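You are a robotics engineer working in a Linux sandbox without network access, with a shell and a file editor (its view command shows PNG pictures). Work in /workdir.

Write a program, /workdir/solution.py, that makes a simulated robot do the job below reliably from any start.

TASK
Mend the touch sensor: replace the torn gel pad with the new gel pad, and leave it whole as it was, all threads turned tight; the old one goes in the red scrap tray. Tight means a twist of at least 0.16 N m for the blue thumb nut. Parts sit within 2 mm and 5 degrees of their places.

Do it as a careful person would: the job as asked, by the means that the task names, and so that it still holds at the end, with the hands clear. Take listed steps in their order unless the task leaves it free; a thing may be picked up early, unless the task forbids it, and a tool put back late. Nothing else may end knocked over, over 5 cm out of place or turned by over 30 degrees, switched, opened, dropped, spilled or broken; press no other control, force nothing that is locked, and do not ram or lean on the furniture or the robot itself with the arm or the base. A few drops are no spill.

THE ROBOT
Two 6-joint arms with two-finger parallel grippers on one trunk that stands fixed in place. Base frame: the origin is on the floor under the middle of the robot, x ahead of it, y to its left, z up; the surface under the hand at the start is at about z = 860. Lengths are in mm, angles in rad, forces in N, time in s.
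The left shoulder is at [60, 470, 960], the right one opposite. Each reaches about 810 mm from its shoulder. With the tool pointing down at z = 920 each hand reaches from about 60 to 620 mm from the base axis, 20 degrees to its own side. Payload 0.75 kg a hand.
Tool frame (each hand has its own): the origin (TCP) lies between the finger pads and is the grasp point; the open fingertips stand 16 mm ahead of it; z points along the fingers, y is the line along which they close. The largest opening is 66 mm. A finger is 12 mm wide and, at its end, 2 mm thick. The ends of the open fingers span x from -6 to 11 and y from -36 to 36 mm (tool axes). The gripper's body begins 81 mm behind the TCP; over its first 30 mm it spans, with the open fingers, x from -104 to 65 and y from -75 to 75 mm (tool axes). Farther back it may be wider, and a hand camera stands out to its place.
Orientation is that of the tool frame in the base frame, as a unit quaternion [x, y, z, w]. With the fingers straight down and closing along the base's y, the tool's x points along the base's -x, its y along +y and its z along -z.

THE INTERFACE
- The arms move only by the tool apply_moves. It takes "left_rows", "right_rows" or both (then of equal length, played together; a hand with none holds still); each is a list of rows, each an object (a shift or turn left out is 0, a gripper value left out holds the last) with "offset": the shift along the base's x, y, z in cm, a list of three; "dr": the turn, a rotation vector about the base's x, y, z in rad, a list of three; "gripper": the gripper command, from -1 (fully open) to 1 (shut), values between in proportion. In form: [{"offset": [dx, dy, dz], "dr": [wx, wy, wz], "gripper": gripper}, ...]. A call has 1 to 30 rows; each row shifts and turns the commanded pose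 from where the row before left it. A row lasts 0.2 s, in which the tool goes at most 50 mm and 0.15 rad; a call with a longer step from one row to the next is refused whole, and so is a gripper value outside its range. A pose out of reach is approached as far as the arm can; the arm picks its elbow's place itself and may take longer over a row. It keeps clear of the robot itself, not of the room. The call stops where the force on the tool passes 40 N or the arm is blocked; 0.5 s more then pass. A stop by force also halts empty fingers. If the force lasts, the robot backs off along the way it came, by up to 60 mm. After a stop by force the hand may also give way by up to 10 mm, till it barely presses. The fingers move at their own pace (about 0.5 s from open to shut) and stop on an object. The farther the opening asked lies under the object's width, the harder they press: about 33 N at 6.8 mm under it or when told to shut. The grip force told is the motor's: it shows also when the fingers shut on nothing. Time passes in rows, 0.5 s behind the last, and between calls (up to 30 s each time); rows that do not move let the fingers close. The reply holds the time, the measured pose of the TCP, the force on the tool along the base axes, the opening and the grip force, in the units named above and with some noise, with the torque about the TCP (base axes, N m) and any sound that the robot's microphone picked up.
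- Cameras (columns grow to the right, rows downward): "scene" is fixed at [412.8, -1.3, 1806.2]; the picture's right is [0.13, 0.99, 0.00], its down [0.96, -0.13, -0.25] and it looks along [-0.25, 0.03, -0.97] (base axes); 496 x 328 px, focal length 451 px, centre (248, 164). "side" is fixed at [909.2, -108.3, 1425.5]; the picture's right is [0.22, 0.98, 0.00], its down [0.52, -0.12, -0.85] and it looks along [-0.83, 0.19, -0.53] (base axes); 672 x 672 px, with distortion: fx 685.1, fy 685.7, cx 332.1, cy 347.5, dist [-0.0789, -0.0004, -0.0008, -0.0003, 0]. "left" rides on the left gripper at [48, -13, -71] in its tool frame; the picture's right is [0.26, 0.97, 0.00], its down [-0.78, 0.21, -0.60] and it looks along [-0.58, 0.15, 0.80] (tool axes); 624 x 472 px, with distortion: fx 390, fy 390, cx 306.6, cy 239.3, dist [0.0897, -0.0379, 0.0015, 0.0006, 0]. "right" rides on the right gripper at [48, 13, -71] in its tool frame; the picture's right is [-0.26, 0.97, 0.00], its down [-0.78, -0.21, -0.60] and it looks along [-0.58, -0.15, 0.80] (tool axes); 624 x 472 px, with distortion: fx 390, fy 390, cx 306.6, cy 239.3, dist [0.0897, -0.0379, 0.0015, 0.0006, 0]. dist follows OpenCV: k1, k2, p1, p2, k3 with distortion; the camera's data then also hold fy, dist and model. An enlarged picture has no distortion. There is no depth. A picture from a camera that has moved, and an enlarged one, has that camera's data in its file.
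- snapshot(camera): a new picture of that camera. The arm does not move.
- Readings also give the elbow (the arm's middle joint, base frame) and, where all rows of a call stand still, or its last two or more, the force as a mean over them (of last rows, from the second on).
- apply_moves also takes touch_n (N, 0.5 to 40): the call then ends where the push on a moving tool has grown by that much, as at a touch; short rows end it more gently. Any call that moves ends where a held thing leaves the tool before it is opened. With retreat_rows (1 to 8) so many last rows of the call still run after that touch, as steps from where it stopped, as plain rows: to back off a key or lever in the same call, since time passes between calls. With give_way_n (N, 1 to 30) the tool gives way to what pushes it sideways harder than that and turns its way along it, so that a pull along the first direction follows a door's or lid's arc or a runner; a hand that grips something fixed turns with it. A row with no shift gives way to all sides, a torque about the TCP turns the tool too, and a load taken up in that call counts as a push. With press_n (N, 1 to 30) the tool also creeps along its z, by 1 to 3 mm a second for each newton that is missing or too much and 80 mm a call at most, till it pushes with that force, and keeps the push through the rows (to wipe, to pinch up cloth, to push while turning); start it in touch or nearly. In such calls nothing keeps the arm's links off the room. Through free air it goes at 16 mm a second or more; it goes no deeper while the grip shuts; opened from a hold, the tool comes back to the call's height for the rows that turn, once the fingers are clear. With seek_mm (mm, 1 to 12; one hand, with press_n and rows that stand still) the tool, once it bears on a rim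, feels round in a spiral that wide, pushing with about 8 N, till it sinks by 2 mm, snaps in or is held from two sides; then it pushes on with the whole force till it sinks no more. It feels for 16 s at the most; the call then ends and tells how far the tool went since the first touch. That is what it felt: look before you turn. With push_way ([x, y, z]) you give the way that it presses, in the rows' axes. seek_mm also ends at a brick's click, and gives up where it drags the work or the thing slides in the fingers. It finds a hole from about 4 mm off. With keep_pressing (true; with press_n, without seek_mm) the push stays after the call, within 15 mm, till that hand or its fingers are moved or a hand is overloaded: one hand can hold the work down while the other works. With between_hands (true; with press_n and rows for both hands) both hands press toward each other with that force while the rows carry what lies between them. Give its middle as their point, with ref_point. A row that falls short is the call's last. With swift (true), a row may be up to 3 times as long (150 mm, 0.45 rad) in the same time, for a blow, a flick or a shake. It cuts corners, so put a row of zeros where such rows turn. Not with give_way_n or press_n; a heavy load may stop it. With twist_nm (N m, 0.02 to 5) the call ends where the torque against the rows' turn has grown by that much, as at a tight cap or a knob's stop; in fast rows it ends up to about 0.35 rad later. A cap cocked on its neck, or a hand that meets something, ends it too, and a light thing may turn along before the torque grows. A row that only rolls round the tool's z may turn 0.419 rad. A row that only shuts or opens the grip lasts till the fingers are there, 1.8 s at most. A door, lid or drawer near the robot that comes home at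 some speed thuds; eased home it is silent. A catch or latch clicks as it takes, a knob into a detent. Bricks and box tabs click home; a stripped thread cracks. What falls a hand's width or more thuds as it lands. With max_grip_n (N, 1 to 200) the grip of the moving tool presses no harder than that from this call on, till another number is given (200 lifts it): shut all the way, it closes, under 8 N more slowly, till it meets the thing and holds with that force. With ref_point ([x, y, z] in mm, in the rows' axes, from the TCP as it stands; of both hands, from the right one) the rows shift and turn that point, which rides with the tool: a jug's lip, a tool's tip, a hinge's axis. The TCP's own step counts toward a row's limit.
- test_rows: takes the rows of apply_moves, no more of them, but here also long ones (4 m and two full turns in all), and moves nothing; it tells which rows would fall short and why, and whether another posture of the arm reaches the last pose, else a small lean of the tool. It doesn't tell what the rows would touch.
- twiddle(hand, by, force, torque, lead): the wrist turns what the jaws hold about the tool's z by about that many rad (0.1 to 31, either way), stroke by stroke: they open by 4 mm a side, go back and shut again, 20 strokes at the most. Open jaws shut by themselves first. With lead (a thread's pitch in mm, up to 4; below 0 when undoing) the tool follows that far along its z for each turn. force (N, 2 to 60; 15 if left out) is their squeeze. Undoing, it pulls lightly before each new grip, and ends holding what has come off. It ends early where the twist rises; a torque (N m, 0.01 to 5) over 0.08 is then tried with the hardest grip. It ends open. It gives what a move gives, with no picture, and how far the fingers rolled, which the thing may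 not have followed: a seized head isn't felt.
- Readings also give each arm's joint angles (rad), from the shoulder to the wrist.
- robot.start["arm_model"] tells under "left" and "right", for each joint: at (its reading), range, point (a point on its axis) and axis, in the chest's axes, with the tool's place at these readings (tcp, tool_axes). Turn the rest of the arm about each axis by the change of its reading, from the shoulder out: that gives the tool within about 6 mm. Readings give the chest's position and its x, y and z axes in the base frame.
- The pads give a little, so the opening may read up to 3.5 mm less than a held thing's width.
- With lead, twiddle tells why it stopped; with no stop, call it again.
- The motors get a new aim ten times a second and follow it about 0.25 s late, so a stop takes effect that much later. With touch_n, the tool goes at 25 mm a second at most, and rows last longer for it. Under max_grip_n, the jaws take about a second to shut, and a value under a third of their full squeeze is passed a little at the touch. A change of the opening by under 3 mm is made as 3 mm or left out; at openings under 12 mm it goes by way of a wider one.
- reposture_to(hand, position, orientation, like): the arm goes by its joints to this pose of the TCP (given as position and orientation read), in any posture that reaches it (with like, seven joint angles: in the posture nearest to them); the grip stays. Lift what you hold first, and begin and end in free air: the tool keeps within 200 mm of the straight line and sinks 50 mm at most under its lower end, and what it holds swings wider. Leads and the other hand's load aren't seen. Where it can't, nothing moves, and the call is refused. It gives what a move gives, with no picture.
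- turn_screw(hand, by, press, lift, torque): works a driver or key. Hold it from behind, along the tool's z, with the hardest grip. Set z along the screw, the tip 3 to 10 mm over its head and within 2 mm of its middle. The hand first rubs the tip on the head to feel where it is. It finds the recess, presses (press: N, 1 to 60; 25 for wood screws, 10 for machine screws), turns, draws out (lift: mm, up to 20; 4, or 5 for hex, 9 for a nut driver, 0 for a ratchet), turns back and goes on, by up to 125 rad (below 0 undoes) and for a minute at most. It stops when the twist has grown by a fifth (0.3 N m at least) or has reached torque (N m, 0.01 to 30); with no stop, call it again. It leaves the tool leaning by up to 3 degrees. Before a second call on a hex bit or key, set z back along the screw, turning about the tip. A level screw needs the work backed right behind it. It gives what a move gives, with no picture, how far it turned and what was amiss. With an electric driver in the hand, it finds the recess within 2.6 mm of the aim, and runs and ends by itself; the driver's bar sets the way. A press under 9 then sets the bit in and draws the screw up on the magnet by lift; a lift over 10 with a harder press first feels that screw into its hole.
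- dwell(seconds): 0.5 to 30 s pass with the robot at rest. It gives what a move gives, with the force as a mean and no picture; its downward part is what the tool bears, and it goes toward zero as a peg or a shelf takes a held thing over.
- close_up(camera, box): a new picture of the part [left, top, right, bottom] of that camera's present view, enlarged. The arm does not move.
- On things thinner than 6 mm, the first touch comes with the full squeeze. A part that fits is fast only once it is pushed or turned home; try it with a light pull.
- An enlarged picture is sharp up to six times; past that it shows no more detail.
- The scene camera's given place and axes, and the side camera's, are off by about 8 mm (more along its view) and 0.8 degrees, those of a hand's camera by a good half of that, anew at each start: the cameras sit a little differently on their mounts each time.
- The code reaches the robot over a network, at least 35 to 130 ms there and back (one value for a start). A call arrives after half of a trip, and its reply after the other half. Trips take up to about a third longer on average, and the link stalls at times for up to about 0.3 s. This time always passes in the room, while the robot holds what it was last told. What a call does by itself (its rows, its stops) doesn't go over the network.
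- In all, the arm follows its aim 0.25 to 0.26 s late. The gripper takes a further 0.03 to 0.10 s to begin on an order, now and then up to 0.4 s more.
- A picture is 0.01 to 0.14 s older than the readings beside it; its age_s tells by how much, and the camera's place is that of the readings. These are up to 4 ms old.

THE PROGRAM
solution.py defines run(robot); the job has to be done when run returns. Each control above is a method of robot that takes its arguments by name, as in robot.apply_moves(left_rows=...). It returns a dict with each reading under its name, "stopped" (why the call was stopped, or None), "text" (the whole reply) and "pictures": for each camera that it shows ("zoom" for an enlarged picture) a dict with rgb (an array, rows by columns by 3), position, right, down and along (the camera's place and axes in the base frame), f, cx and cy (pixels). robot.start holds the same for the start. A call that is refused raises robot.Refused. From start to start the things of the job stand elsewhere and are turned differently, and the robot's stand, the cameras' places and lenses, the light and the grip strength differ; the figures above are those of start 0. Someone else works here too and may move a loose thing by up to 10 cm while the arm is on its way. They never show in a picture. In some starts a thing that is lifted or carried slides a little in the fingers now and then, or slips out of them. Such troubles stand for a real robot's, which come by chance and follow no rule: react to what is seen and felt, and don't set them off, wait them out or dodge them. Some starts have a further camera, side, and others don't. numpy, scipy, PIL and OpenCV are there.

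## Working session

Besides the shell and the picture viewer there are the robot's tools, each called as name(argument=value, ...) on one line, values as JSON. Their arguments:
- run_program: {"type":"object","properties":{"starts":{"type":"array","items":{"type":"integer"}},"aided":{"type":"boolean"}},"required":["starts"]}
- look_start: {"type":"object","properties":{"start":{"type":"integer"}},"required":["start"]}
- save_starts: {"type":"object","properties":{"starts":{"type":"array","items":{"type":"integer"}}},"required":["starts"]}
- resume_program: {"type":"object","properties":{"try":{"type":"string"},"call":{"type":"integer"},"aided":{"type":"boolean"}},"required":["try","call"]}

Start 0 reads:
t: 0.0
left_position: [334.8, 250.0, 1083.2]
left_orientation: [0.001, 1.0, 0.004, -0.006]
left_contact_force: [-0.2, 0.0, 0.5]
left_wrist_torque: [-0.01, 0.0, 0.01]
left_gripper_width: 66.0
left_finger_force: 0.1
left_joint angles: [0.674, -0.012, 0.0, 1.508, 0.002, 1.66, 0.672]
left_elbow: [104.0, 434.9, 1261.0]
right_position: [281.4, -61.1, 1082.1]
right_orientation: [-0.003, 1.0, -0.007, -0.004]
right_contact_force: [-0.8, -0.8, -0.5]
right_wrist_torque: [0.02, -0.02, 0.02]
right_gripper_width: 66.0
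right_finger_force: 0.0
right_joint angles: [1.073, 0.422, 0.0, 0.904, 0.002, 1.833, 1.068]
right_elbow: [144.8, -314.0, 1208.9]
chest position: [-0.1, 0.0, 959.9]
chest axes: [[1.0, 0.0, 0.0], [0.0, 1.0, 0.0], [0.0, 0.0, 1.0]]
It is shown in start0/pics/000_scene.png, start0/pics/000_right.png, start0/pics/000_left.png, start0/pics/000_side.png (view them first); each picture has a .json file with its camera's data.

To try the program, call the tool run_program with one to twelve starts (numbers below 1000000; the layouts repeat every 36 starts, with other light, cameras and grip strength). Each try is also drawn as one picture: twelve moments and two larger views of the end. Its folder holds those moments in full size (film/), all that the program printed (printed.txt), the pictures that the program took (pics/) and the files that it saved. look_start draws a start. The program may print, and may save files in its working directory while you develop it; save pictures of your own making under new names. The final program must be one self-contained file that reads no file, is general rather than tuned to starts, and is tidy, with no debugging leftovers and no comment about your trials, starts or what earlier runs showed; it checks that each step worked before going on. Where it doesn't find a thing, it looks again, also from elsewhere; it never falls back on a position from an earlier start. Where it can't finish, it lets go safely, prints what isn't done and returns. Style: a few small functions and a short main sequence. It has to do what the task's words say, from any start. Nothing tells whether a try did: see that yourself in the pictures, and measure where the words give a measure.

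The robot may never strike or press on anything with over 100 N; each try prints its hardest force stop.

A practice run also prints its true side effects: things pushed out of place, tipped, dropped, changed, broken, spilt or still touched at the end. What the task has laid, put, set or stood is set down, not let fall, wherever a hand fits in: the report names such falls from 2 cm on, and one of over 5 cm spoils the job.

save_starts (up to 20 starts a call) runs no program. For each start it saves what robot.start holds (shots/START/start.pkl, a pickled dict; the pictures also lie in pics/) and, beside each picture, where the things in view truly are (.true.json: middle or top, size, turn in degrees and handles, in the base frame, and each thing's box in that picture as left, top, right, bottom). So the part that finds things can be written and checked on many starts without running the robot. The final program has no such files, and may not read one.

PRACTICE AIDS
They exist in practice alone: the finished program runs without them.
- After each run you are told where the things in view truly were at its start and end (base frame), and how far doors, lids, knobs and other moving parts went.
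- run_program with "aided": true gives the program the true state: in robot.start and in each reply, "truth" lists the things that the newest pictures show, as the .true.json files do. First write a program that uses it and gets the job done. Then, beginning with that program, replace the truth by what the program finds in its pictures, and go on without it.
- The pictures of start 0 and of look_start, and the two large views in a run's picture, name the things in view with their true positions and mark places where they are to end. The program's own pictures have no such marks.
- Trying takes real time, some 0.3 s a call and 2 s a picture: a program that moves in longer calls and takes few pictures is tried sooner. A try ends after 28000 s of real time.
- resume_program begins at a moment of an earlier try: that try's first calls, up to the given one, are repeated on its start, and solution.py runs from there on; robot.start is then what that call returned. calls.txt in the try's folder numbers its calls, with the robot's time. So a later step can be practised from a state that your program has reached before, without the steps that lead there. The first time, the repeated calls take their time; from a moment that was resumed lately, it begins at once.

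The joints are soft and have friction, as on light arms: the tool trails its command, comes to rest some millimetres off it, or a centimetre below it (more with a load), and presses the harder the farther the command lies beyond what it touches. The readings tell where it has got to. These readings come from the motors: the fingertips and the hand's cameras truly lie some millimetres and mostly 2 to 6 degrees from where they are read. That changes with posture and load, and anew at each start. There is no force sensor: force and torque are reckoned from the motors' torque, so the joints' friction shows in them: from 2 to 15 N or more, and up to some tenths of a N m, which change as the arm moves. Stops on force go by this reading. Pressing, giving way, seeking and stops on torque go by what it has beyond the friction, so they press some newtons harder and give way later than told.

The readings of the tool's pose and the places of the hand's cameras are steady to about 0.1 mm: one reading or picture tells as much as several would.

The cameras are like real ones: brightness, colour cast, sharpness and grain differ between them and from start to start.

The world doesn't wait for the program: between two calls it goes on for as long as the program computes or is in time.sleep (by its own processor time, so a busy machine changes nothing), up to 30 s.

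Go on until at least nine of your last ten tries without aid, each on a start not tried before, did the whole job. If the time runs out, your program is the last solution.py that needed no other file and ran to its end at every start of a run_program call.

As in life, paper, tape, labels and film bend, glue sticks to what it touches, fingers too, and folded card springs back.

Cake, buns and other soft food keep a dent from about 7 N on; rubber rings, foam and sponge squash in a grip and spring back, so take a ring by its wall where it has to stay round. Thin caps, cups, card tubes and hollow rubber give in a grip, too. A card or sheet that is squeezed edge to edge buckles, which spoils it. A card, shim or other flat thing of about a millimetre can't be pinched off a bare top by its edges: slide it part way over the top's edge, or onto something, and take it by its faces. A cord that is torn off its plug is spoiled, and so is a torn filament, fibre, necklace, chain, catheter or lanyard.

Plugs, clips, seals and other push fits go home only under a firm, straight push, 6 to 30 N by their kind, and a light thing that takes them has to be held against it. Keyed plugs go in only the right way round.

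```bash
cd /workdir; ls -laR . | head -50; cat start0/pics/*.json; nproc; python3 -c "import cv2, scipy, numpy; print(cv2.__version__, scipy.__version__, numpy.__version__)"
```

```text
.:
total 16
drwxr-xr-x  4 agent agent 4096 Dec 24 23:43 .
drwxr-xr-x 22 root  root  4096 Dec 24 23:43 ..
drwxr-xr-x  2 agent agent 4096 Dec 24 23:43 pics
drwxr-xr-x  3 agent agent 4096 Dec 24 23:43 start0

./pics:
total 8
drwxr-xr-x 2 agent agent 4096 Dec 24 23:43 .
drwxr-xr-x 4 agent agent 4096 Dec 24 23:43 ..

./start0:
total 12
drwxr-xr-x 3 agent agent 4096 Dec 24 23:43 .
drwxr-xr-x 4 agent agent 4096 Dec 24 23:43 ..
drwxr-xr-x 2 agent agent 4096 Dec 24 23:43 pics

./start0/pics:
total 1532
drwxr-xr-x 2 agent agent   4096 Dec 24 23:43 .
drwxr-xr-x 3 agent agent   4096 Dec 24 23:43 ..
-rw-r--r-- 1 agent agent    271 Jan  1  1970 000_left.json
-rw-r--r-- 1 agent agent 353634 Jan  1  1970 000_left.png
-rw-r--r-- 1 agent agent    276 Jan  1  1970 000_right.json
-rw-r--r-- 1 agent agent 356617 Jan  1  1970 000_right.png
-rw-r--r-- 1 agent agent    193 Jan  1  1970 000_scene.json
-rw-r--r-- 1 agent agent 261592 Jan  1  1970 000_scene.png
-rw-r--r-- 1 agent agent    277 Jan  1  1970 000_side.json
-rw-r--r-- 1 agent agent 563872 Jan  1  1970 000_side.png
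{"position": [286.6, 236.1, 1154.5], "right": [-0.2534, 0.9673, 0.011], "down": [0.7827, 0.1983, 0.59], "along": [0.5686, 0.1582, -0.8073], "f": 390.0, "cx": 306.6, "cy": 239.3, "fy": 390.0, "dist": [0.0897, -0.0379, 0.0015, 0.0006, 0], "model": "radial", "age_s": 0.017}{"position": [234.0, -47.1, 1153.0], "right": [0.2512, 0.9678, -0.0151], "down": [0.7819, -0.1937, 0.5926], "along": [0.5706, -0.1607, -0.8054], "f": 390.0, "cx": 306.6, "cy": 239.3, "fy": 390.0, "dist": [0.0897, -0.0379, 0.0015, 0.0006, 0], "model": "radial", "age_s": 0.031}{"position": [412.8, -1.3, 1806.2], "right": [0.1322, 0.9912, 0.0], "down": [0.9585, -0.1278, -0.2547], "along": [-0.2524, 0.0337, -0.967], "f": 450.6, "cx": 248.0, "cy": 164.0, "age_s": 0.046}{"position": [909.2, -108.3, 1425.5], "right": [0.2187, 0.9758, 0.0], "down": [0.5192, -0.1164, -0.8467], "along": [-0.8262, 0.1852, -0.5321], "f": 685.1, "cx": 332.1, "cy": 347.5, "fy": 685.7, "dist": [-0.0789, -0.0004, -0.0008, -0.0003, 0], "model": "radial", "age_s": 0.018}2
4.12.0 1.16.1 2.3.5
```

View /workdir/start0/pics/000_scene.png

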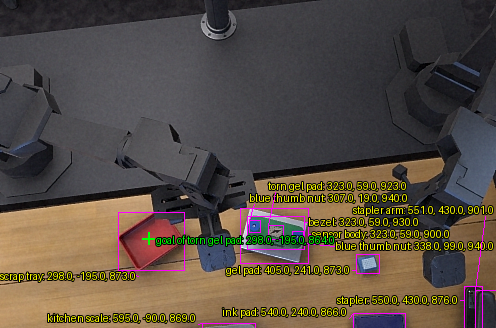

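View /workdir/start0/pics/000_right.png

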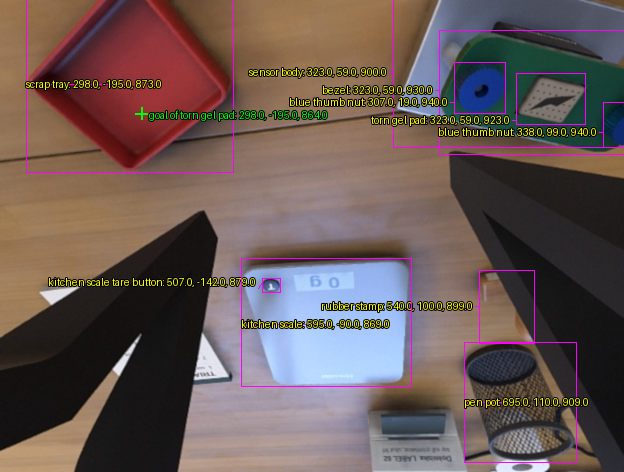

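View /workdir/start0/pics/000_left.png

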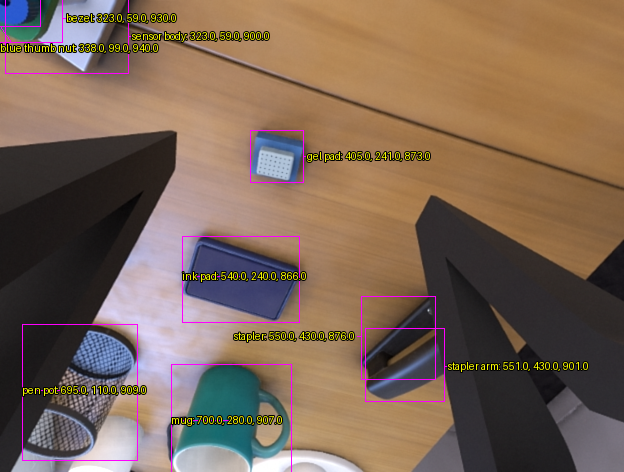

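View /workdir/start0/pics/000_side.png

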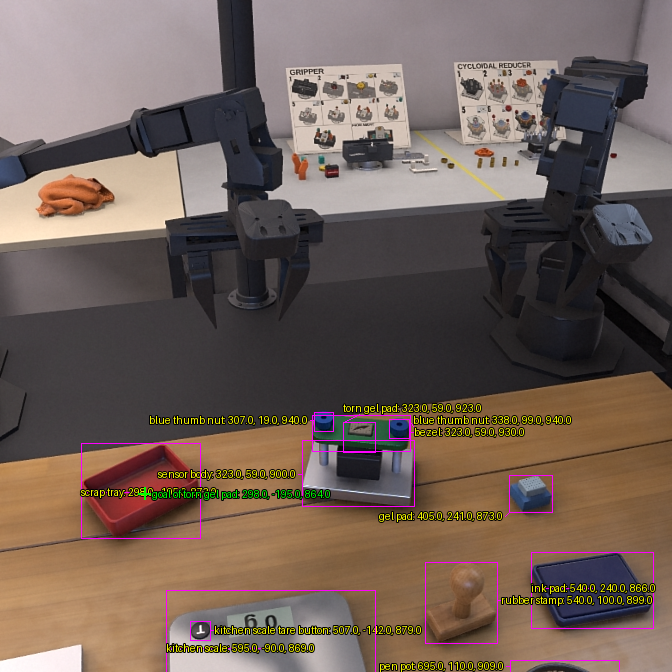

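save_starts(starts=[0,1,2,3,4,5,6,7,8,9,10,11,12,13,14,15,16,17,18,19])

```text
shots/0: start.pkl, pics/000_scene.true.json, pics/000_right.true.json, pics/000_left.true.json, pics/000_side.true.json
shots/1: start.pkl, pics/000_scene.true.json, pics/000_right.true.json, pics/000_left.true.json, pics/000_side.true.json
shots/2: start.pkl, pics/000_scene.true.json, pics/000_right.true.json, pics/000_left.true.json, pics/000_side.true.json
shots/3: start.pkl, pics/000_scene.true.json, pics/000_right.true.json, pics/000_left.true.json, pics/000_side.true.json
shots/4: start.pkl, pics/000_scene.true.json, pics/000_right.true.json, pics/000_left.true.json, pics/000_side.true.json
shots/5: start.pkl, pics/000_scene.true.json, pics/000_right.true.json, pics/000_left.true.json, pics/000_side.true.json
shots/6: start.pkl, pics/000_scene.true.json, pics/000_right.true.json, pics/000_left.true.json, pics/000_side.true.json
shots/7: start.pkl, pics/000_scene.true.json, pics/000_right.true.json, pics/000_left.true.json, pics/000_side.true.json
shots/8: start.pkl, pics/000_scene.true.json, pics/000_right.true.json, pics/000_left.true.json, pics/000_side.true.json
shots/9: start.pkl, pics/000_scene.true.json, pics/000_right.true.json, pics/000_left.true.json, pics/000_side.true.json
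shots/10: start.pkl, pics/000_scene.true.json, pics/000_right.true.json, pics/000_left.true.json, pics/000_side.true.json
shots/11: start.pkl, pics/000_scene.true.json, pics/000_right.true.json, pics/000_left.true.json, pics/000_side.true.json
shots/12: start.pkl, pics/000_scene.true.json, pics/000_right.true.json, pics/000_left.true.json, pics/000_side.true.json
shots/13: start.pkl, pics/000_scene.true.json, pics/000_right.true.json, pics/000_left.true.json, pics/000_side.true.json
shots/14: start.pkl, pics/000_scene.true.json, pics/000_right.true.json, pics/000_left.true.json, pics/000_side.true.json
shots/15: start.pkl, pics/000_scene.true.json, pics/000_right.true.json, pics/000_left.true.json, pics/000_side.true.json
shots/16: start.pkl, pics/000_scene.true.json, pics/000_right.true.json, pics/000_left.true.json, pics/000_side.true.json
shots/17: start.pkl, pics/000_scene.true.json, pics/000_right.true.json, pics/000_left.true.json, pics/000_side.true.json
shots/18: start.pkl, pics/000_scene.true.json, pics/000_right.true.json, pics/000_left.true.json, pics/000_side.true.json
shots/19: start.pkl, pics/000_scene.true.json, pics/000_right.true.json, pics/000_left.true.json, pics/000_side.true.json
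```

save_starts(starts=[20,21,22,23,24,25,26,27,28,29,30,31,32,33,34,35])

```text
shots/20: start.pkl, pics/000_scene.true.json, pics/000_right.true.json, pics/000_left.true.json, pics/000_side.true.json
shots/21: start.pkl, pics/000_scene.true.json, pics/000_right.true.json, pics/000_left.true.json, pics/000_side.true.json
shots/22: start.pkl, pics/000_scene.true.json, pics/000_right.true.json, pics/000_left.true.json, pics/000_side.true.json
shots/23: start.pkl, pics/000_scene.true.json, pics/000_right.true.json, pics/000_left.true.json, pics/000_side.true.json
shots/24: start.pkl, pics/000_scene.true.json, pics/000_right.true.json, pics/000_left.true.json, pics/000_side.true.json
shots/25: start.pkl, pics/000_scene.true.json, pics/000_right.true.json, pics/000_left.true.json, pics/000_side.true.json
shots/26: start.pkl, pics/000_scene.true.json, pics/000_right.true.json, pics/000_left.true.json, pics/000_side.true.json
shots/27: start.pkl, pics/000_scene.true.json, pics/000_right.true.json, pics/000_left.true.json, pics/000_side.true.json
shots/28: start.pkl, pics/000_scene.true.json, pics/000_right.true.json, pics/000_left.true.json, pics/000_side.true.json
shots/29: start.pkl, pics/000_scene.true.json, pics/000_right.true.json, pics/000_left.true.json, pics/000_side.true.json
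shots/30: start.pkl, pics/000_scene.true.json, pics/000_right.true.json, pics/000_left.true.json, pics/000_side.true.json
shots/31: start.pkl, pics/000_scene.true.json, pics/000_right.true.json, pics/000_left.true.json, pics/000_side.true.json
shots/32: start.pkl, pics/000_scene.true.json, pics/000_right.true.json, pics/000_left.true.json, pics/000_side.true.json
shots/33: start.pkl, pics/000_scene.true.json, pics/000_right.true.json, pics/000_left.true.json, pics/000_side.true.json
shots/34: start.pkl, pics/000_scene.true.json, pics/000_right.true.json, pics/000_left.true.json, pics/000_side.true.json
shots/35: start.pkl, pics/000_scene.true.json, pics/000_right.true.json, pics/000_left.true.json, pics/000_side.true.json
```

```bash
cd /workdir; ls -R shots/0 shots/1; cat shots/0/pics/000_side.true.json; echo; python3 -c "
import pickle
s=pickle.load(open('shots/0/start.pkl','rb'))
for k,v in s.items():
    if k=='pictures':
        for c,p in v.items(): print(c,{a:(b.shape if a=='rgb' else b) for a,b in p.items()})
    else: print(k,repr(v))
"
```

```text
shots/0:
pics
start.pkl

shots/0/pics:
000_left.json
000_left.png
000_left.true.json
000_right.json
000_right.png
000_right.true.json
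000_scene.json
000_scene.png
000_scene.true.json
000_side.json
000_side.png
000_side.true.json

shots/1:
pics
start.pkl

shots/1/pics:
000_left.json
000_left.png
000_left.true.json
000_right.json
000_right.png
000_right.true.json
000_scene.json
000_scene.png
000_scene.true.json
000_side.json
000_side.png
000_side.true.json
{"time_s": 0.0, "things": [{"name": "sensor body", "centre": [323.0, 59.0, 900.0], "size": [125.0, 85.0, 81.0], "yaw": -112.0, "tilt": 0, "foot_top_z": [860.0, 941.0], "box": [302, 440, 414, 506]}, {"name": "gel pad", "centre": [405.0, 241.0, 873.0], "size": [36.0, 30.0, 27.0], "yaw": -85.0, "tilt": 0, "foot_top_z": [860.0, 887.0], "box": [509, 475, 552, 512]}, {"name": "bezel", "centre": [323.0, 59.0, 930.0], "size": [110.0, 44.0, 8.0], "yaw": -112.0, "tilt": 0, "foot_top_z": [926.0, 934.0], "box": [312, 415, 410, 451]}, {"name": "blue thumb nut", "centre": [338.0, 99.0, 940.0], "size": [22.0, 22.0, 13.0], "yaw": -112.0, "tilt": 0, "foot_top_z": [934.0, 947.0], "box": [389, 419, 409, 438]}, {"name": "blue thumb nut", "centre": [307.0, 19.0, 940.0], "size": [22.0, 22.0, 13.0], "yaw": -112.0, "tilt": 0, "foot_top_z": [934.0, 947.0], "box": [314, 412, 333, 431]}, {"name": "torn gel pad", "centre": [323.0, 59.0, 923.0], "size": [36.0, 30.0, 27.0], "yaw": -112.0, "tilt": 0, "foot_top_z": [910.0, 937.0], "box": [343, 422, 375, 452]}, {"name": "red scrap tray", "top": [298.0, -195.0, 864.0], "size": [104.0, 79.0], "yaw": -63.0}, {"name": "scrap tray", "centre": [298.0, -195.0, 873.0], "size": [110.0, 85.0, 26.0], "yaw": -63.0, "tilt": 0, "foot_top_z": [860.0, 886.0], "box": [81, 443, 200, 538]}, {"name": "ink pad", "centre": [540.0, 240.0, 866.0], "size": [100.0, 70.0, 12.0], "yaw": -94.0, "tilt": 0, "foot_top_z": [860.0, 872.0], "box": [531, 552, 653, 628]},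 {"name": "kitchen scale tare button", "centre": [507.0, -142.0, 879.0], "handles": [[507.0, -142.0, 881.0]], "moves": "slides", "axis": [0.0, 0.0, -1.0], "now": -0.0, "shut_open": [0.0, 2.0], "box": [190, 621, 210, 640]}, {"name": "rubber stamp", "centre": [540.0, 100.0, 899.0], "size": [62.0, 32.0, 78.0], "yaw": -82.0, "tilt": 0, "foot_top_z": [860.0, 938.0], "handles": [[540.0, 100.0, 921.0]], "box": [425, 562, 497, 643]}, {"name": "stapler arm", "centre": [551.0, 430.0, 901.0], "handles": [[511.0, 440.0, 916.0]], "moves": "turns", "axis": [-0.26, -0.97, 0.0], "pivot": [607.0, 415.0, 884.0], "now": -0.0, "shut_open": [0.0, 9.0]}, {"name": "stapler", "centre": [550.0, 430.0, 876.0], "size": [150.0, 38.0, 32.0], "yaw": -15.0, "tilt": 0, "foot_top_z": [860.0, 892.0]}, {"name": "kitchen scale", "centre": [595.0, -90.0, 869.0], "size": [170.0, 220.0, 18.0], "yaw": -92.0, "tilt": 0, "foot_top_z": [860.0, 878.0], "box": [166, 590, 375, 703]}, {"name": "mug", "centre": [700.0, 280.0, 907.0], "size": [116.0, 78.0, 95.0], "yaw": 110.0, "tilt": 0, "foot_top_z": [860.0, 955.0], "handles": [[682.0, 330.0, 915.0]]}, {"name": "pen pot", "centre": [695.0, 110.0, 909.0], "size": [80.0, 80.0, 98.0], "yaw": -90.0, "tilt": 0, "foot_top_z": [860.0, 958.0], "box": [510, 660, 619, 701]}]}
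stopped None
text 't: 0.0\nleft_position: [334.8, 250.0, 1083.2]\nleft_orientation: [0.001, 1.0, 0.004, -0.006]\nleft_contact_force: [-0.2, 0.0, 0.5]\nleft_wrist_torque: [-0.01, 0.0, 0.01]\nleft_gripper_width: 66.0\nleft_finger_force: 0.1\nleft_joint angles: [0.674, -0.012, 0.0, 1.508, 0.002, 1.66, 0.672]\nleft_elbow: [104.0, 434.9, 1261.0]\nright_position: [281.4, -61.1, 1082.1]\nright_orientation: [-0.003, 1.0, -0.007, -0.004]\nright_contact_force: [-0.8, -0.8, -0.5]\nright_wrist_torque: [0.02, -0.02, 0.02]\nright_gripper_width: 66.0\nright_finger_force: 0.0\nright_joint angles: [1.073, 0.422, 0.0, 0.904, 0.002, 1.833, 1.068]\nright_elbow: [144.8, -314.0, 1208.9]\nchest position: [-0.1, 0.0, 959.9]\nchest axes: [[1.0, 0.0, 0.0], [0.0, 1.0, 0.0], [0.0, 0.0, 1.0]]'
t 0.0
left_position [334.8, 250.0, 1083.2]
left_orientation [0.001, 1.0, 0.004, -0.006]
left_contact_force [-0.2, 0.0, 0.5]
left_wrist_torque [-0.01, 0.0, 0.01]
left_gripper_width 66.0
left_finger_force 0.1
left_joint angles [0.674, -0.012, 0.0, 1.508, 0.002, 1.66, 0.672]
left_elbow [104.0, 434.9, 1261.0]
right_position [281.4, -61.1, 1082.1]
right_orientation [-0.003, 1.0, -0.007, -0.004]
right_contact_force [-0.8, -0.8, -0.5]
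right_wrist_torque [0.02, -0.02, 0.02]
right_gripper_width 66.0
right_finger_force 0.0
right_joint angles [1.073, 0.422, 0.0, 0.904, 0.002, 1.833, 1.068]
right_elbow [144.8, -314.0, 1208.9]
chest position [-0.1, 0.0, 959.9]
chest axes [[1.0, 0.0, 0.0], [0.0, 1.0, 0.0], [0.0, 0.0, 1.0]]
scene {'position': array([ 4.1280e+02, -1.3000e+00,  1.8062e+03]), 'right': array([0.1322, 0.9912, 0.    ]), 'down': array([ 0.9585, -0.1278, -0.2547]), 'along': array([-0.2524,  0.0337, -0.967 ]), 'f': 450.6, 'cx': 248.0, 'cy': 164.0, 'age_s': 0.046, 'rgb': (328, 496, 3)}
right {'position': array([ 234. ,  -47.1, 1153. ]), 'right': array([ 0.2512,  0.9678, -0.0151]), 'down': array([ 0.7819, -0.1937,  0.5926]), 'along': array([ 0.5706, -0.1607, -0.8054]), 'f': 390.0, 'cx': 306.6, 'cy': 239.3, 'fy': 390.0, 'dist': array([ 0.0897, -0.0379,  0.0015,  0.0006,  0.    ]), 'model': 'radial', 'age_s': 0.031, 'rgb': (472, 624, 3)}
left {'position': array([ 286.6,  236.1, 1154.5]), 'right': array([-0.2534,  0.9673,  0.011 ]), 'down': array([0.7827, 0.1983, 0.59  ]), 'along': array([ 0.5686,  0.1582, -0.8073]), 'f': 390.0, 'cx': 306.6, 'cy': 239.3, 'fy': 390.0, 'dist': array([ 0.0897, -0.0379,  0.0015,  0.0006,  0.    ]), 'model': 'radial', 'age_s': 0.017, 'rgb': (472, 624, 3)}
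side {'position': array([ 909.2, -108.3, 1425.5]), 'right': array([0.2187, 0.9758, 0.    ]), 'down': array([ 0.5192, -0.1164, -0.8467]), 'along': array([-0.8262,  0.1852, -0.5321]), 'f': 685.1, 'cx': 332.1, 'cy': 347.5, 'fy': 685.7, 'dist': array([-0.0789, -0.0004, -0.0008, -0.0003,  0.    ]), 'model': 'radial', 'age_s': 0.018, 'rgb': (672, 672, 3)}
arm_model {'left': {'at': [0.67405, -0.01222, 0.0, 1.50831, 0.0014, 1.65998, 0.67195], 'range': [[-3.05433, 3.05433], [-1.81514, 1.22173], [0.0, 0.0], [0.03491, 3.10669], [-3.05433, 3.05433], [-1.8326, 2.19911], [-3.05433, 3.05433]], 'point': [[60.0, 470.0, -48.0], [60.0, 470.0, 0.0], [60.0, 470.0, 0.0], [103.7, 435.1, 300.7], [259.5, 310.6, 315.6], [337.4, 248.4, 323.1], [336.1, 249.2, 218.3]], 'axis': [[0.0, 0.0, -1.0], [0.6242, 0.7813, 0.0], [0.0, 0.0, 0.0], [0.6242, 0.7813, 0.0], [-0.7791, 0.6224, -0.0745], [0.6242, 0.7812, -0.0014], [0.0123, -0.008, 0.9999]], 'slides': [False, False, False, False, False, False, False], 'tcp': [335.0, 250.0, 123.3], 'tool_axes': [[-0.9999, 0.0015, 0.0115], [0.0015, 1.0, 0.008], [-0.0115, 0.008, -0.9999]]}, 'right': {'at': [1.07373, 0.42272, 0.0, 0.90338, 0.00227, 1.8326, 1.06744], 'range': [[-3.05433, 3.05433], [-1.81514, 1.22173], [0.0, 0.0], [0.03491, 3.10669], [-3.05433, 3.05433], [-1.8326, 2.19911], [-3.05433, 3.05433]], 'point': [[60.0, -470.0, -48.1], [60.0, -470.0, 0.0], [60.0, -470.0, 0.0], [144.6, -314.1, 249.2], [237.1, -143.5, 297.6], [283.4, -58.2, 321.8], [282.3, -59.7, 217.1]], 'axis': [[0.0, 0.0, 1.0], [-0.879, 0.4768, 0.0], [0.0, 0.0, 0.0], [-0.879, 0.4768, 0.0], [0.4626, 0.8528, 0.2422], [-0.8793, 0.4763, 0.0022], [-0.0101, -0.014, -0.9999]], 'slides': [False, False, False, False, False, False, False], 'tcp': [281.4, -61.0, 122.1], 'tool_axes': [[-0.9999, -0.0061, 0.0094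], [-0.0063, 0.9999, -0.0139], [-0.0093, -0.014, -0.9999]]}}
```

```bash
cd /workdir; cat > summ.py <<'E'
import json,pickle,glob
for i in range(36):
    s=pickle.load(open(f'shots/{i}/start.pkl','rb'))
    th={}
    for f in glob.glob(f'shots/{i}/pics/*.true.json'):
        for t in json.load(open(f))['things']:
            th.setdefault(t['name'],t)
    o=f"{i:2d} {'S' if 'side' in s['pictures'] else '-'} "
    for n in ['sensor body','bezel','gel pad','torn gel pad','scrap tray']:
        t=th.get(n)
        o+=f"{n[:4]} {[int(x) for x in t['centre']]} {int(t['yaw'])} {[int(x) for x in t['size']]}| " if t else n+' none '
    print(o)
    print('      ',s['left_position'],s['right_position'],s['chest position'],s['pictures']['scene']['position'],[n for n in th if n not in ['sensor body','bezel','gel pad','torn gel pad','scrap tray','blue thumb nut','red scrap tray']])
E
python3 summ.py
```

```text
 0 S sens [323, 59, 900] -112 [125, 85, 81]| beze [323, 59, 930] -112 [110, 44, 8]| gel  [405, 241, 873] -85 [36, 30, 27]| torn [323, 59, 923] -112 [36, 30, 27]| scra [298, -195, 873] -63 [110, 85, 26]| 
       [334.8, 250.0, 1083.2] [281.4, -61.1, 1082.1] [-0.1, 0.0, 959.9] [ 4.1280e+02 -1.3000e+00  1.8062e+03] ['ink pad', 'kitchen scale tare button', 'rubber stamp', 'stapler arm', 'stapler', 'kitchen scale', 'mug', 'pen pot']
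 1 S sens [371, 105, 900] -125 [125, 85, 81]| beze [371, 105, 930] -125 [110, 44, 8]| gel  [336, 316, 873] -151 [36, 30, 27]| torn [371, 105, 923] -125 [36, 30, 27]| scra [390, -60, 873] -56 [110, 85, 26]| 
       [367.4, 329.4, 1119.2] [287.6, -27.8, 1082.0] [0.1, -0.0, 960.0] [ 237.   250.8 1812.4] ['ink pad', 'kitchen scale tare button', 'stapler arm', 'rubber stamp', 'stapler', 'kitchen scale', 'mug']
 2 S sens [439, 78, 900] -123 [125, 85, 81]| beze [439, 78, 930] -123 [110, 44, 8]| gel  [367, 224, 873] 34 [36, 30, 27]| torn [439, 78, 923] -123 [36, 30, 27]| scra [342, -103, 873] -96 [110, 85, 26]| 
       [303.8, 180.8, 1082.8] [280.5, -67.0, 1081.8] [-0.1, 0.1, 960.0] [ 323.2  -15.7 1776.1] ['kitchen scale tare button', 'rubber stamp', 'ink pad', 'kitchen scale']
 3 S sens [449, 93, 900] -117 [125, 85, 81]| beze [449, 93, 930] -117 [110, 44, 8]| gel  [414, 250, 873] 38 [36, 30, 27]| torn [449, 93, 923] -117 [36, 30, 27]| scra [346, -80, 873] -111 [110, 85, 26]| 
       [338.8, 245.4, 1083.5] [279.0, -73.9, 1082.1] [0.0, -0.1, 960.1] [ 529.   166.5 1742.3] ['rubber stamp', 'ink pad', 'kitchen scale tare button', 'stapler arm', 'kitchen scale', 'pen pot', 'stapler']
 4 S sens [406, 113, 900] -88 [125, 85, 81]| beze [406, 113, 930] -88 [110, 44, 8]| gel  [281, 81, 873] -156 [36, 30, 27]| torn [406, 113, 923] -88 [36, 30, 27]| scra [344, -126, 873] -87 [110, 85, 26]| 
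       [299.9, 187.4, 1083.4] [283.6, -53.8, 1081.9] [0.0, -0.1, 959.9] [ 477.8   21.8 1740.9] ['kitchen scale tare button', 'rubber stamp', 'ink pad', 'kitchen scale', 'stapler arm', 'stapler', 'pen pot']
 5 S sens [415, 199, 900] -156 [125, 85, 81]| beze [415, 199, 930] -156 [110, 44, 8]| gel  [514, 328, 873] 86 [36, 30, 27]| torn [415, 199, 923] -156 [36, 30, 27]| scrap tray none 
       [372.7, 379.5, 1109.7] [300.7, -469.9, 1157.2] [-0.0, 0.1, 960.1] [ 350.5   50.4 1925.5] ['spray trigger', 'spray head', 'stapler arm', 'ink pad', 'stapler', 'spray bottle', 'rubber stamp']
 6 S sens [390, -42, 900] -67 [125, 85, 81]| beze [390, -42, 930] -67 [110, 44, 8]| gel  [431, 174, 873] -23 [36, 30, 27]| torn [390, -42, 923] -67 [36, 30, 27]| scra [449, -205, 873] -67 [110, 85, 26]| 
       [277.9, 78.4, 1082.7] [257.5, -130.8, 1129.2] [0.1, 0.1, 960.1] [ 4.9570e+02 -5.0000e-01  1.8155e+03] ['rubber stamp', 'ink pad', 'kitchen scale tare button']
 7 S sens [389, 27, 900] -67 [125, 85, 81]| beze [389, 27, 930] -67 [110, 44, 8]| gel  [412, 151, 873] 51 [36, 30, 27]| torn [389, 27, 923] -67 [36, 30, 27]| scra [294, -190, 873] -92 [110, 85, 26]| 
       [313.8, 162.9, 1082.7] [272.5, -94.4, 1082.6] [-0.0, 0.0, 959.9] [ 361.6  -58.1 1774.7] ['rubber stamp', 'kitchen scale tare button', 'ink pad', 'kitchen scale', 'stapler arm', 'stapler', 'pen pot', 'mug']
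 8 S sens [394, -60, 900] -60 [125, 85, 81]| beze [394, -60, 930] -60 [110, 44, 8]| gel  [413, 140, 873] 1 [36, 30, 27]| torn [394, -60, 923] -60 [36, 30, 27]| scra [373, -229, 873] 13 [110, 85, 26]| 
       [279.7, 72.6, 1082.5] [300.4, -186.9, 1127.9] [-0.1, -0.1, 960.0] [ 585.5   49.5 1742.7] ['kitchen scale tare button', 'ink pad', 'rubber stamp', 'stapler arm', 'kitchen scale', 'stapler']
 9 S sens [310, 111, 900] -125 [125, 85, 81]| beze [310, 111, 930] -125 [110, 44, 8]| gel  [343, 253, 873] 44 [36, 30, 27]| torn [310, 111, 923] -125 [36, 30, 27]| scra [290, -52, 873] -77 [110, 85, 26]| 
       [348.6, 370.7, 1083.7] [285.0, -43.8, 1081.9] [-0.1, -0.0, 960.1] [ 126.8  192.7 1793.8] ['ink pad', 'kitchen scale tare button', 'stapler arm', 'rubber stamp', 'stapler', 'kitchen scale', 'mug', 'notepad']
10 S sens [319, 4, 900] -120 [125, 85, 81]| beze [319, 4, 930] -120 [110, 44, 8]| gel  [386, 151, 873] 28 [36, 30, 27]| torn [319, 4, 923] -120 [36, 30, 27]| scra [324, -174, 873] -119 [110, 85, 26]| 
       [315.7, 159.9, 1083.1] [273.5, -92.8, 1082.5] [-0.1, -0.0, 960.0] [ 543.8   26.1 2101.8] ['rubber stamp', 'kitchen scale tare button', 'ink pad', 'kitchen scale', 'stapler arm', 'pen pot', 'stapler', 'mug']
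11 S sens [344, 46, 900] -110 [125, 85, 81]| beze [344, 46, 930] -110 [110, 44, 8]| gel  [458, 178, 873] 61 [36, 30, 27]| torn [344, 46, 923] -110 [36, 30, 27]| scra [383, -142, 873] -69 [110, 85, 26]| 
       [299.0, 188.6, 1124.8] [277.3, -80.0, 1082.8] [0.1, 0.0, 960.1] [ 415.5  -92.4 1781.3] ['kitchen scale tare button', 'rubber stamp', 'ink pad', 'kitchen scale']
12 S sens [447, 162, 900] -98 [125, 85, 81]| beze [447, 162, 930] -98 [110, 44, 8]| gel  [393, 307, 873] 132 [36, 30, 27]| torn [447, 162, 923] -98 [36, 30, 27]| scra [492, 14, 873] -95 [110, 85, 26]| 
       [364.7, 354.4, 1119.9] [300.7, -470.0, 1157.0] [-0.1, -0.1, 960.0] [ 539.2 -315.3 1855.9] ['spray trigger', 'spray head', 'ink pad', 'spray bottle', 'rubber stamp', 'stapler arm', 'stapler']
13 S sens [468, 142, 900] -48 [125, 85, 81]| beze [468, 142, 930] -48 [110, 44, 8]| gel  [481, 258, 873] 85 [36, 30, 27]| torn [468, 142, 923] -48 [36, 30, 27]| scra [419, -88, 873] 6 [110, 85, 26]| 
       [316.9, 273.2, 1083.9] [285.8, -39.6, 1081.7] [-0.1, -0.0, 959.9] [ 561.2   89.2 1751.8] ['kitchen scale tare button', 'ink pad', 'stapler arm', 'rubber stamp', 'stapler']
14 S sens [408, -62, 900] -109 [125, 85, 81]| beze [408, -62, 930] -109 [110, 44, 8]| gel  [437, 70, 873] -79 [36, 30, 27]| torn [408, -62, 923] -109 [36, 30, 27]| scra [431, -269, 873] -105 [110, 85, 26]| 
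       [278.8, 74.9, 1082.3] [343.9, -237.4, 1083.0] [0.1, -0.1, 960.2] [ 322.5 -223.  1806.1] ['kitchen scale tare button', 'rubber stamp', 'kitchen scale', 'notepad', 'ink pad']
15 S sens [363, 105, 900] -65 [125, 85, 81]| beze [363, 105, 930] -65 [110, 44, 8]| gel  [373, 269, 873] -118 [36, 30, 27]| torn [363, 105, 923] -65 [36, 30, 27]| scra [332, -55, 873] -121 [110, 85, 26]| 
       [335.9, 247.9, 1083.5] [283.2, -55.8, 1081.6] [-0.1, 0.0, 959.9] [ -19.4  109.5 1734.6] ['rubber stamp', 'ink pad', 'kitchen scale tare button', 'stapler arm', 'kitchen scale', 'stapler', 'pen pot', 'mug']
16 S sens [429, 95, 900] -28 [125, 85, 81]| beze [429, 95, 930] -28 [110, 44, 8]| gel  [484, 238, 873] -79 [36, 30, 27]| torn [429, 95, 923] -28 [36, 30, 27]| scra [411, -77, 873] -77 [110, 85, 26]| 
       [307.3, 174.3, 1083.7] [282.1, -57.2, 1082.2] [0.2, -0.1, 960.0] [ 407.   109.6 1775.4] ['kitchen scale tare button', 'rubber stamp', 'ink pad', 'kitchen scale']
17 S sens [385, 52, 900] -39 [125, 85, 81]| beze [385, 52, 930] -39 [110, 44, 8]| gel  [414, 178, 873] -47 [36, 30, 27]| torn [385, 52, 923] -39 [36, 30, 27]| scra [384, -201, 873] -91 [110, 85, 26]| 
       [261.4, 123.1, 1082.8] [280.2, -67.7, 1111.4] [-0.0, 0.1, 960.0] [ 358.4    2.7 1806.1] ['kitchen scale tare button', 'rubber stamp', 'ink pad', 'kitchen scale']
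18 S sens [308, 11, 900] -62 [125, 85, 81]| beze [308, 11, 930] -62 [110, 44, 8]| gel  [370, 146, 873] 148 [36, 30, 27]| torn [308, 11, 923] -62 [36, 30, 27]| scra [297, -206, 873] -93 [110, 85, 26]| 
       [270.4, 101.2, 1082.4] [260.8, -124.3, 1082.8] [-0.1, -0.0, 960.1] [ 425.9  -76.  1762.1] ['kitchen scale tare button', 'rubber stamp', 'ink pad', 'kitchen scale']
19 S sens [444, 167, 900] -127 [125, 85, 81]| beze [444, 167, 930] -127 [110, 44, 8]| gel  [437, 386, 873] 81 [36, 30, 27]| torn [444, 167, 923] -127 [36, 30, 27]| scra [454, -57, 873] -115 [110, 85, 26]| 
       [279.7, 217.5, 1138.0] [300.5, -469.7, 1156.6] [0.0, 0.0, 959.9] [ 452.2 -130.1 1945.6] ['spray head', 'spray trigger', 'spray bottle', 'rubber stamp', 'kitchen scale tare button', 'ink pad']
20 S sens [464, 72, 900] -83 [125, 85, 81]| beze [464, 72, 930] -83 [110, 44, 8]| gel  [451, 188, 873] -122 [36, 30, 27]| torn [464, 72, 923] -83 [36, 30, 27]| scra [436, -105, 873] -70 [110, 85, 26]| 
       [288.6, 752.5, 1071.6] [270.1, -102.2, 1083.2] [0.1, -0.2, 960.0] [ 731.2  350.  1917.8] ['kitchen scale tare button']
21 S sens [441, 47, 900] -67 [125, 85, 81]| beze [441, 47, 930] -67 [110, 44, 8]| gel  [436, 179, 873] 114 [36, 30, 27]| torn [441, 47, 923] -67 [36, 30, 27]| scra [431, -148, 873] -119 [110, 85, 26]| 
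       [314.2, 162.1, 1083.0] [281.6, -65.4, 1082.2] [-0.1, 0.1, 960.0] [ 353.6 -199.2 1774.5] ['rubber stamp', 'kitchen scale tare button', 'ink pad']
22 S sens [382, 84, 900] -62 [125, 85, 81]| beze [382, 84, 930] -62 [110, 44, 8]| gel  [321, 195, 873] -91 [36, 30, 27]| torn [382, 84, 923] -62 [36, 30, 27]| scra [385, -157, 873] -130 [110, 85, 26]| 
       [344.9, 235.3, 1083.7] [283.7, -52.5, 1082.1] [-0.0, 0.1, 960.1] [ 304.7  -45.5 1828.4] ['rubber stamp', 'ink pad', 'kitchen scale tare button', 'stapler arm', 'kitchen scale', 'stapler', 'pen pot', 'mug']
23 S sens [427, 83, 900] -146 [125, 85, 81]| beze [427, 83, 930] -146 [110, 44, 8]| gel  [437, 331, 873] 84 [36, 30, 27]| torn [427, 83, 923] -146 [36, 30, 27]| scra [358, -139, 873] -88 [110, 85, 26]| 
       [321.5, 268.5, 1127.2] [280.5, -67.3, 1082.4] [0.1, -0.2, 960.0] [ 415.9  -81.1 1804.2] ['kitchen scale tare button', 'ink pad', 'stapler arm', 'rubber stamp', 'stapler', 'kitchen scale']
24 S sens [440, 165, 900] -15 [125, 85, 81]| beze [440, 165, 930] -15 [110, 44, 8]| gel  [417, 297, 873] -41 [36, 30, 27]| torn [440, 165, 923] -15 [36, 30, 27]| scra [469, -5, 873] -64 [110, 85, 26]| 
       [358.8, 394.4, 1084.0] [288.2, -18.4, 1081.5] [0.0, 0.0, 960.0] [ 442.5   79.3 1816. ] ['ink pad', 'rubber stamp', 'kitchen scale tare button', 'stapler arm', 'stapler']
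25 S sens [310, 15, 900] -48 [125, 85, 81]| beze [310, 15, 930] -48 [110, 44, 8]| gel  [444, 122, 873] -138 [36, 30, 27]| torn [310, 15, 923] -48 [36, 30, 27]| scra [371, -202, 873] -94 [110, 85, 26]| 
       [261.1, 125.2, 1083.1] [263.8, -117.9, 1083.2] [0.0, 0.1, 959.9] [ 252.8 -165.3 1795.2] ['kitchen scale tare button', 'rubber stamp', 'ink pad', 'kitchen scale', 'notepad']
26 S sens [321, 216, 900] -86 [125, 85, 81]| beze [321, 216, 930] -86 [110, 44, 8]| gel  [328, 365, 873] -30 [36, 30, 27]| torn [321, 216, 923] -86 [36, 30, 27]| scrap tray none 
       [282.3, 424.9, 1170.3] [300.7, -470.3, 1156.9] [0.1, 0.1, 959.9] [ 216.1  -90.5 1946.2] ['spray trigger', 'spray head', 'spray bottle', 'stapler arm', 'ink pad', 'stapler', 'rubber stamp']
27 S sens [294, 17, 900] -92 [125, 85, 81]| beze [294, 17, 930] -92 [110, 44, 8]| gel  [414, 6, 873] 108 [36, 30, 27]| torn [294, 17, 923] -92 [36, 30, 27]| scra [406, -147, 873] -92 [110, 85, 26]| 
       [272.9, 94.4, 1082.4] [314.2, -160.8, 1083.0] [-0.1, 0.1, 960.0] [ 451.    42.4 1759.9] ['kitchen scale tare button', 'rubber stamp', 'kitchen scale', 'ink pad', 'notepad']
28 S sens [296, -25, 900] -82 [125, 85, 81]| beze [296, -25, 930] -82 [110, 44, 8]| gel  [333, 239, 873] -76 [36, 30, 27]| torn [296, -25, 923] -82 [36, 30, 27]| scra [338, -198, 873] 100 [110, 85, 26]| 
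       [262.2, 122.6, 1083.2] [266.8, -111.2, 1119.8] [-0.2, -0.2, 960.1] [ 456.5   93.2 1802.8] ['rubber stamp', 'kitchen scale tare button', 'ink pad', 'kitchen scale', 'stapler arm']
29 S sens [412, 154, 900] -65 [125, 85, 81]| beze [412, 154, 930] -65 [110, 44, 8]| gel  [393, 275, 873] -168 [36, 30, 27]| torn [412, 154, 923] -65 [36, 30, 27]| scra [395, -16, 873] -85 [110, 85, 26]| 
       [292.9, 298.8, 1152.7] [286.2, -35.8, 1081.8] [-0.2, 0.1, 959.9] [ 359.2 -324.6 2025.9] ['kitchen scale tare button', 'rubber stamp', 'ink pad', 'kitchen scale', 'notepad']
30 S sens [383, 174, 900] -45 [125, 85, 81]| beze [383, 174, 930] -45 [110, 44, 8]| gel  [319, 359, 873] -107 [36, 30, 27]| torn [383, 174, 923] -45 [36, 30, 27]| scrap tray none 
       [264.7, 323.6, 1193.6] [300.6, -469.3, 1157.4] [-0.3, 0.1, 960.0] [  13.9 -238.7 1886.7] ['spray head', 'spray trigger', 'spray bottle', 'rubber stamp', 'ink pad']
31 S sens [305, 140, 900] -138 [125, 85, 81]| beze [305, 140, 930] -138 [110, 44, 8]| gel  [445, 285, 873] 53 [36, 30, 27]| torn [305, 140, 923] -138 [36, 30, 27]| scrap tray none 
       [369.8, 348.4, 1083.6] [300.6, -470.5, 1156.7] [0.2, -0.1, 960.1] [  90.3 -171.7 1887.3] ['spray trigger', 'spray head', 'ink pad', 'rubber stamp', 'stapler arm', 'spray bottle', 'stapler', 'mug', 'pen pot']
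32 S sens [398, 180, 900] -104 [125, 85, 81]| beze [398, 180, 930] -104 [110, 44, 8]| gel  [270, 226, 873] 81 [36, 30, 27]| torn [398, 180, 923] -104 [36, 30, 27]| scrap tray none 
       [271.1, 319.1, 1190.6] [300.7, -470.4, 1156.7] [-0.1, 0.0, 959.9] [ 209.8 -122.6 1905.3] ['spray head', 'spray trigger', 'spray bottle', 'rubber stamp', 'ink pad']
33 S sens [363, 176, 900] -84 [125, 85, 81]| beze [363, 176, 930] -84 [110, 44, 8]| gel  [419, 356, 873] 94 [36, 30, 27]| torn [363, 176, 923] -84 [36, 30, 27]| scra [355, -39, 873] -92 [110, 85, 26]| 
       [313.1, 336.9, 1111.7] [288.8, -16.3, 1081.3] [-0.1, 0.1, 960.1] [ 435.9  -48.7 1779.9] ['kitchen scale tare button', 'rubber stamp', 'ink pad', 'kitchen scale', 'stapler arm', 'notepad']
34 S sens [313, 227, 900] -114 [125, 85, 81]| beze [313, 227, 930] -114 [110, 44, 8]| gel  [427, -46, 873] -49 [36, 30, 27]| torn [313, 227, 923] -114 [36, 30, 27]| scrap tray none 
       [313.1, 404.6, 1153.6] [300.8, -469.5, 1157.3] [0.1, 0.0, 960.0] [ 540.7 -249.8 1869.7] ['spray trigger', 'spray head', 'spray bottle', 'stapler arm', 'ink pad', 'stapler', 'rubber stamp']
35 S sens [402, 199, 900] -101 [125, 85, 81]| beze [402, 199, 930] -101 [110, 44, 8]| gel  [277, 296, 873] 130 [36, 30, 27]| torn [402, 199, 923] -101 [36, 30, 27]| scrap tray none 
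       [335.6, 364.9, 1083.6] [300.6, -470.8, 1157.2] [-0.2, 0.1, 960.0] [ 318.3  -66.7 1916. ] ['spray head', 'spray trigger', 'spray bottle', 'ink pad', 'rubber stamp', 'stapler arm', 'stapler', 'mug', 'pen pot']
```

```bash
cd /workdir; cat > mont.py <<'E'
import pickle,cv2,numpy as np
ims=[]
for i in range(36):
    s=pickle.load(open(f'shots/{i}/start.pkl','rb'))
    im=s['pictures']['scene']['rgb'][:,:,::-1].copy()
    im=cv2.resize(im,(496,328))
    cv2.putText(im,str(i),(5,20),0,0.7,(0,255,255),2)
    ims.append(im)
for k in range(3):
    cv2.imwrite(f'm_scene{k}.png',np.vstack([np.hstack(ims[k*12+r*3:k*12+r*3+3]) for r in range(4)]))
E
python3 mont.py
```

```text
(no output)
```

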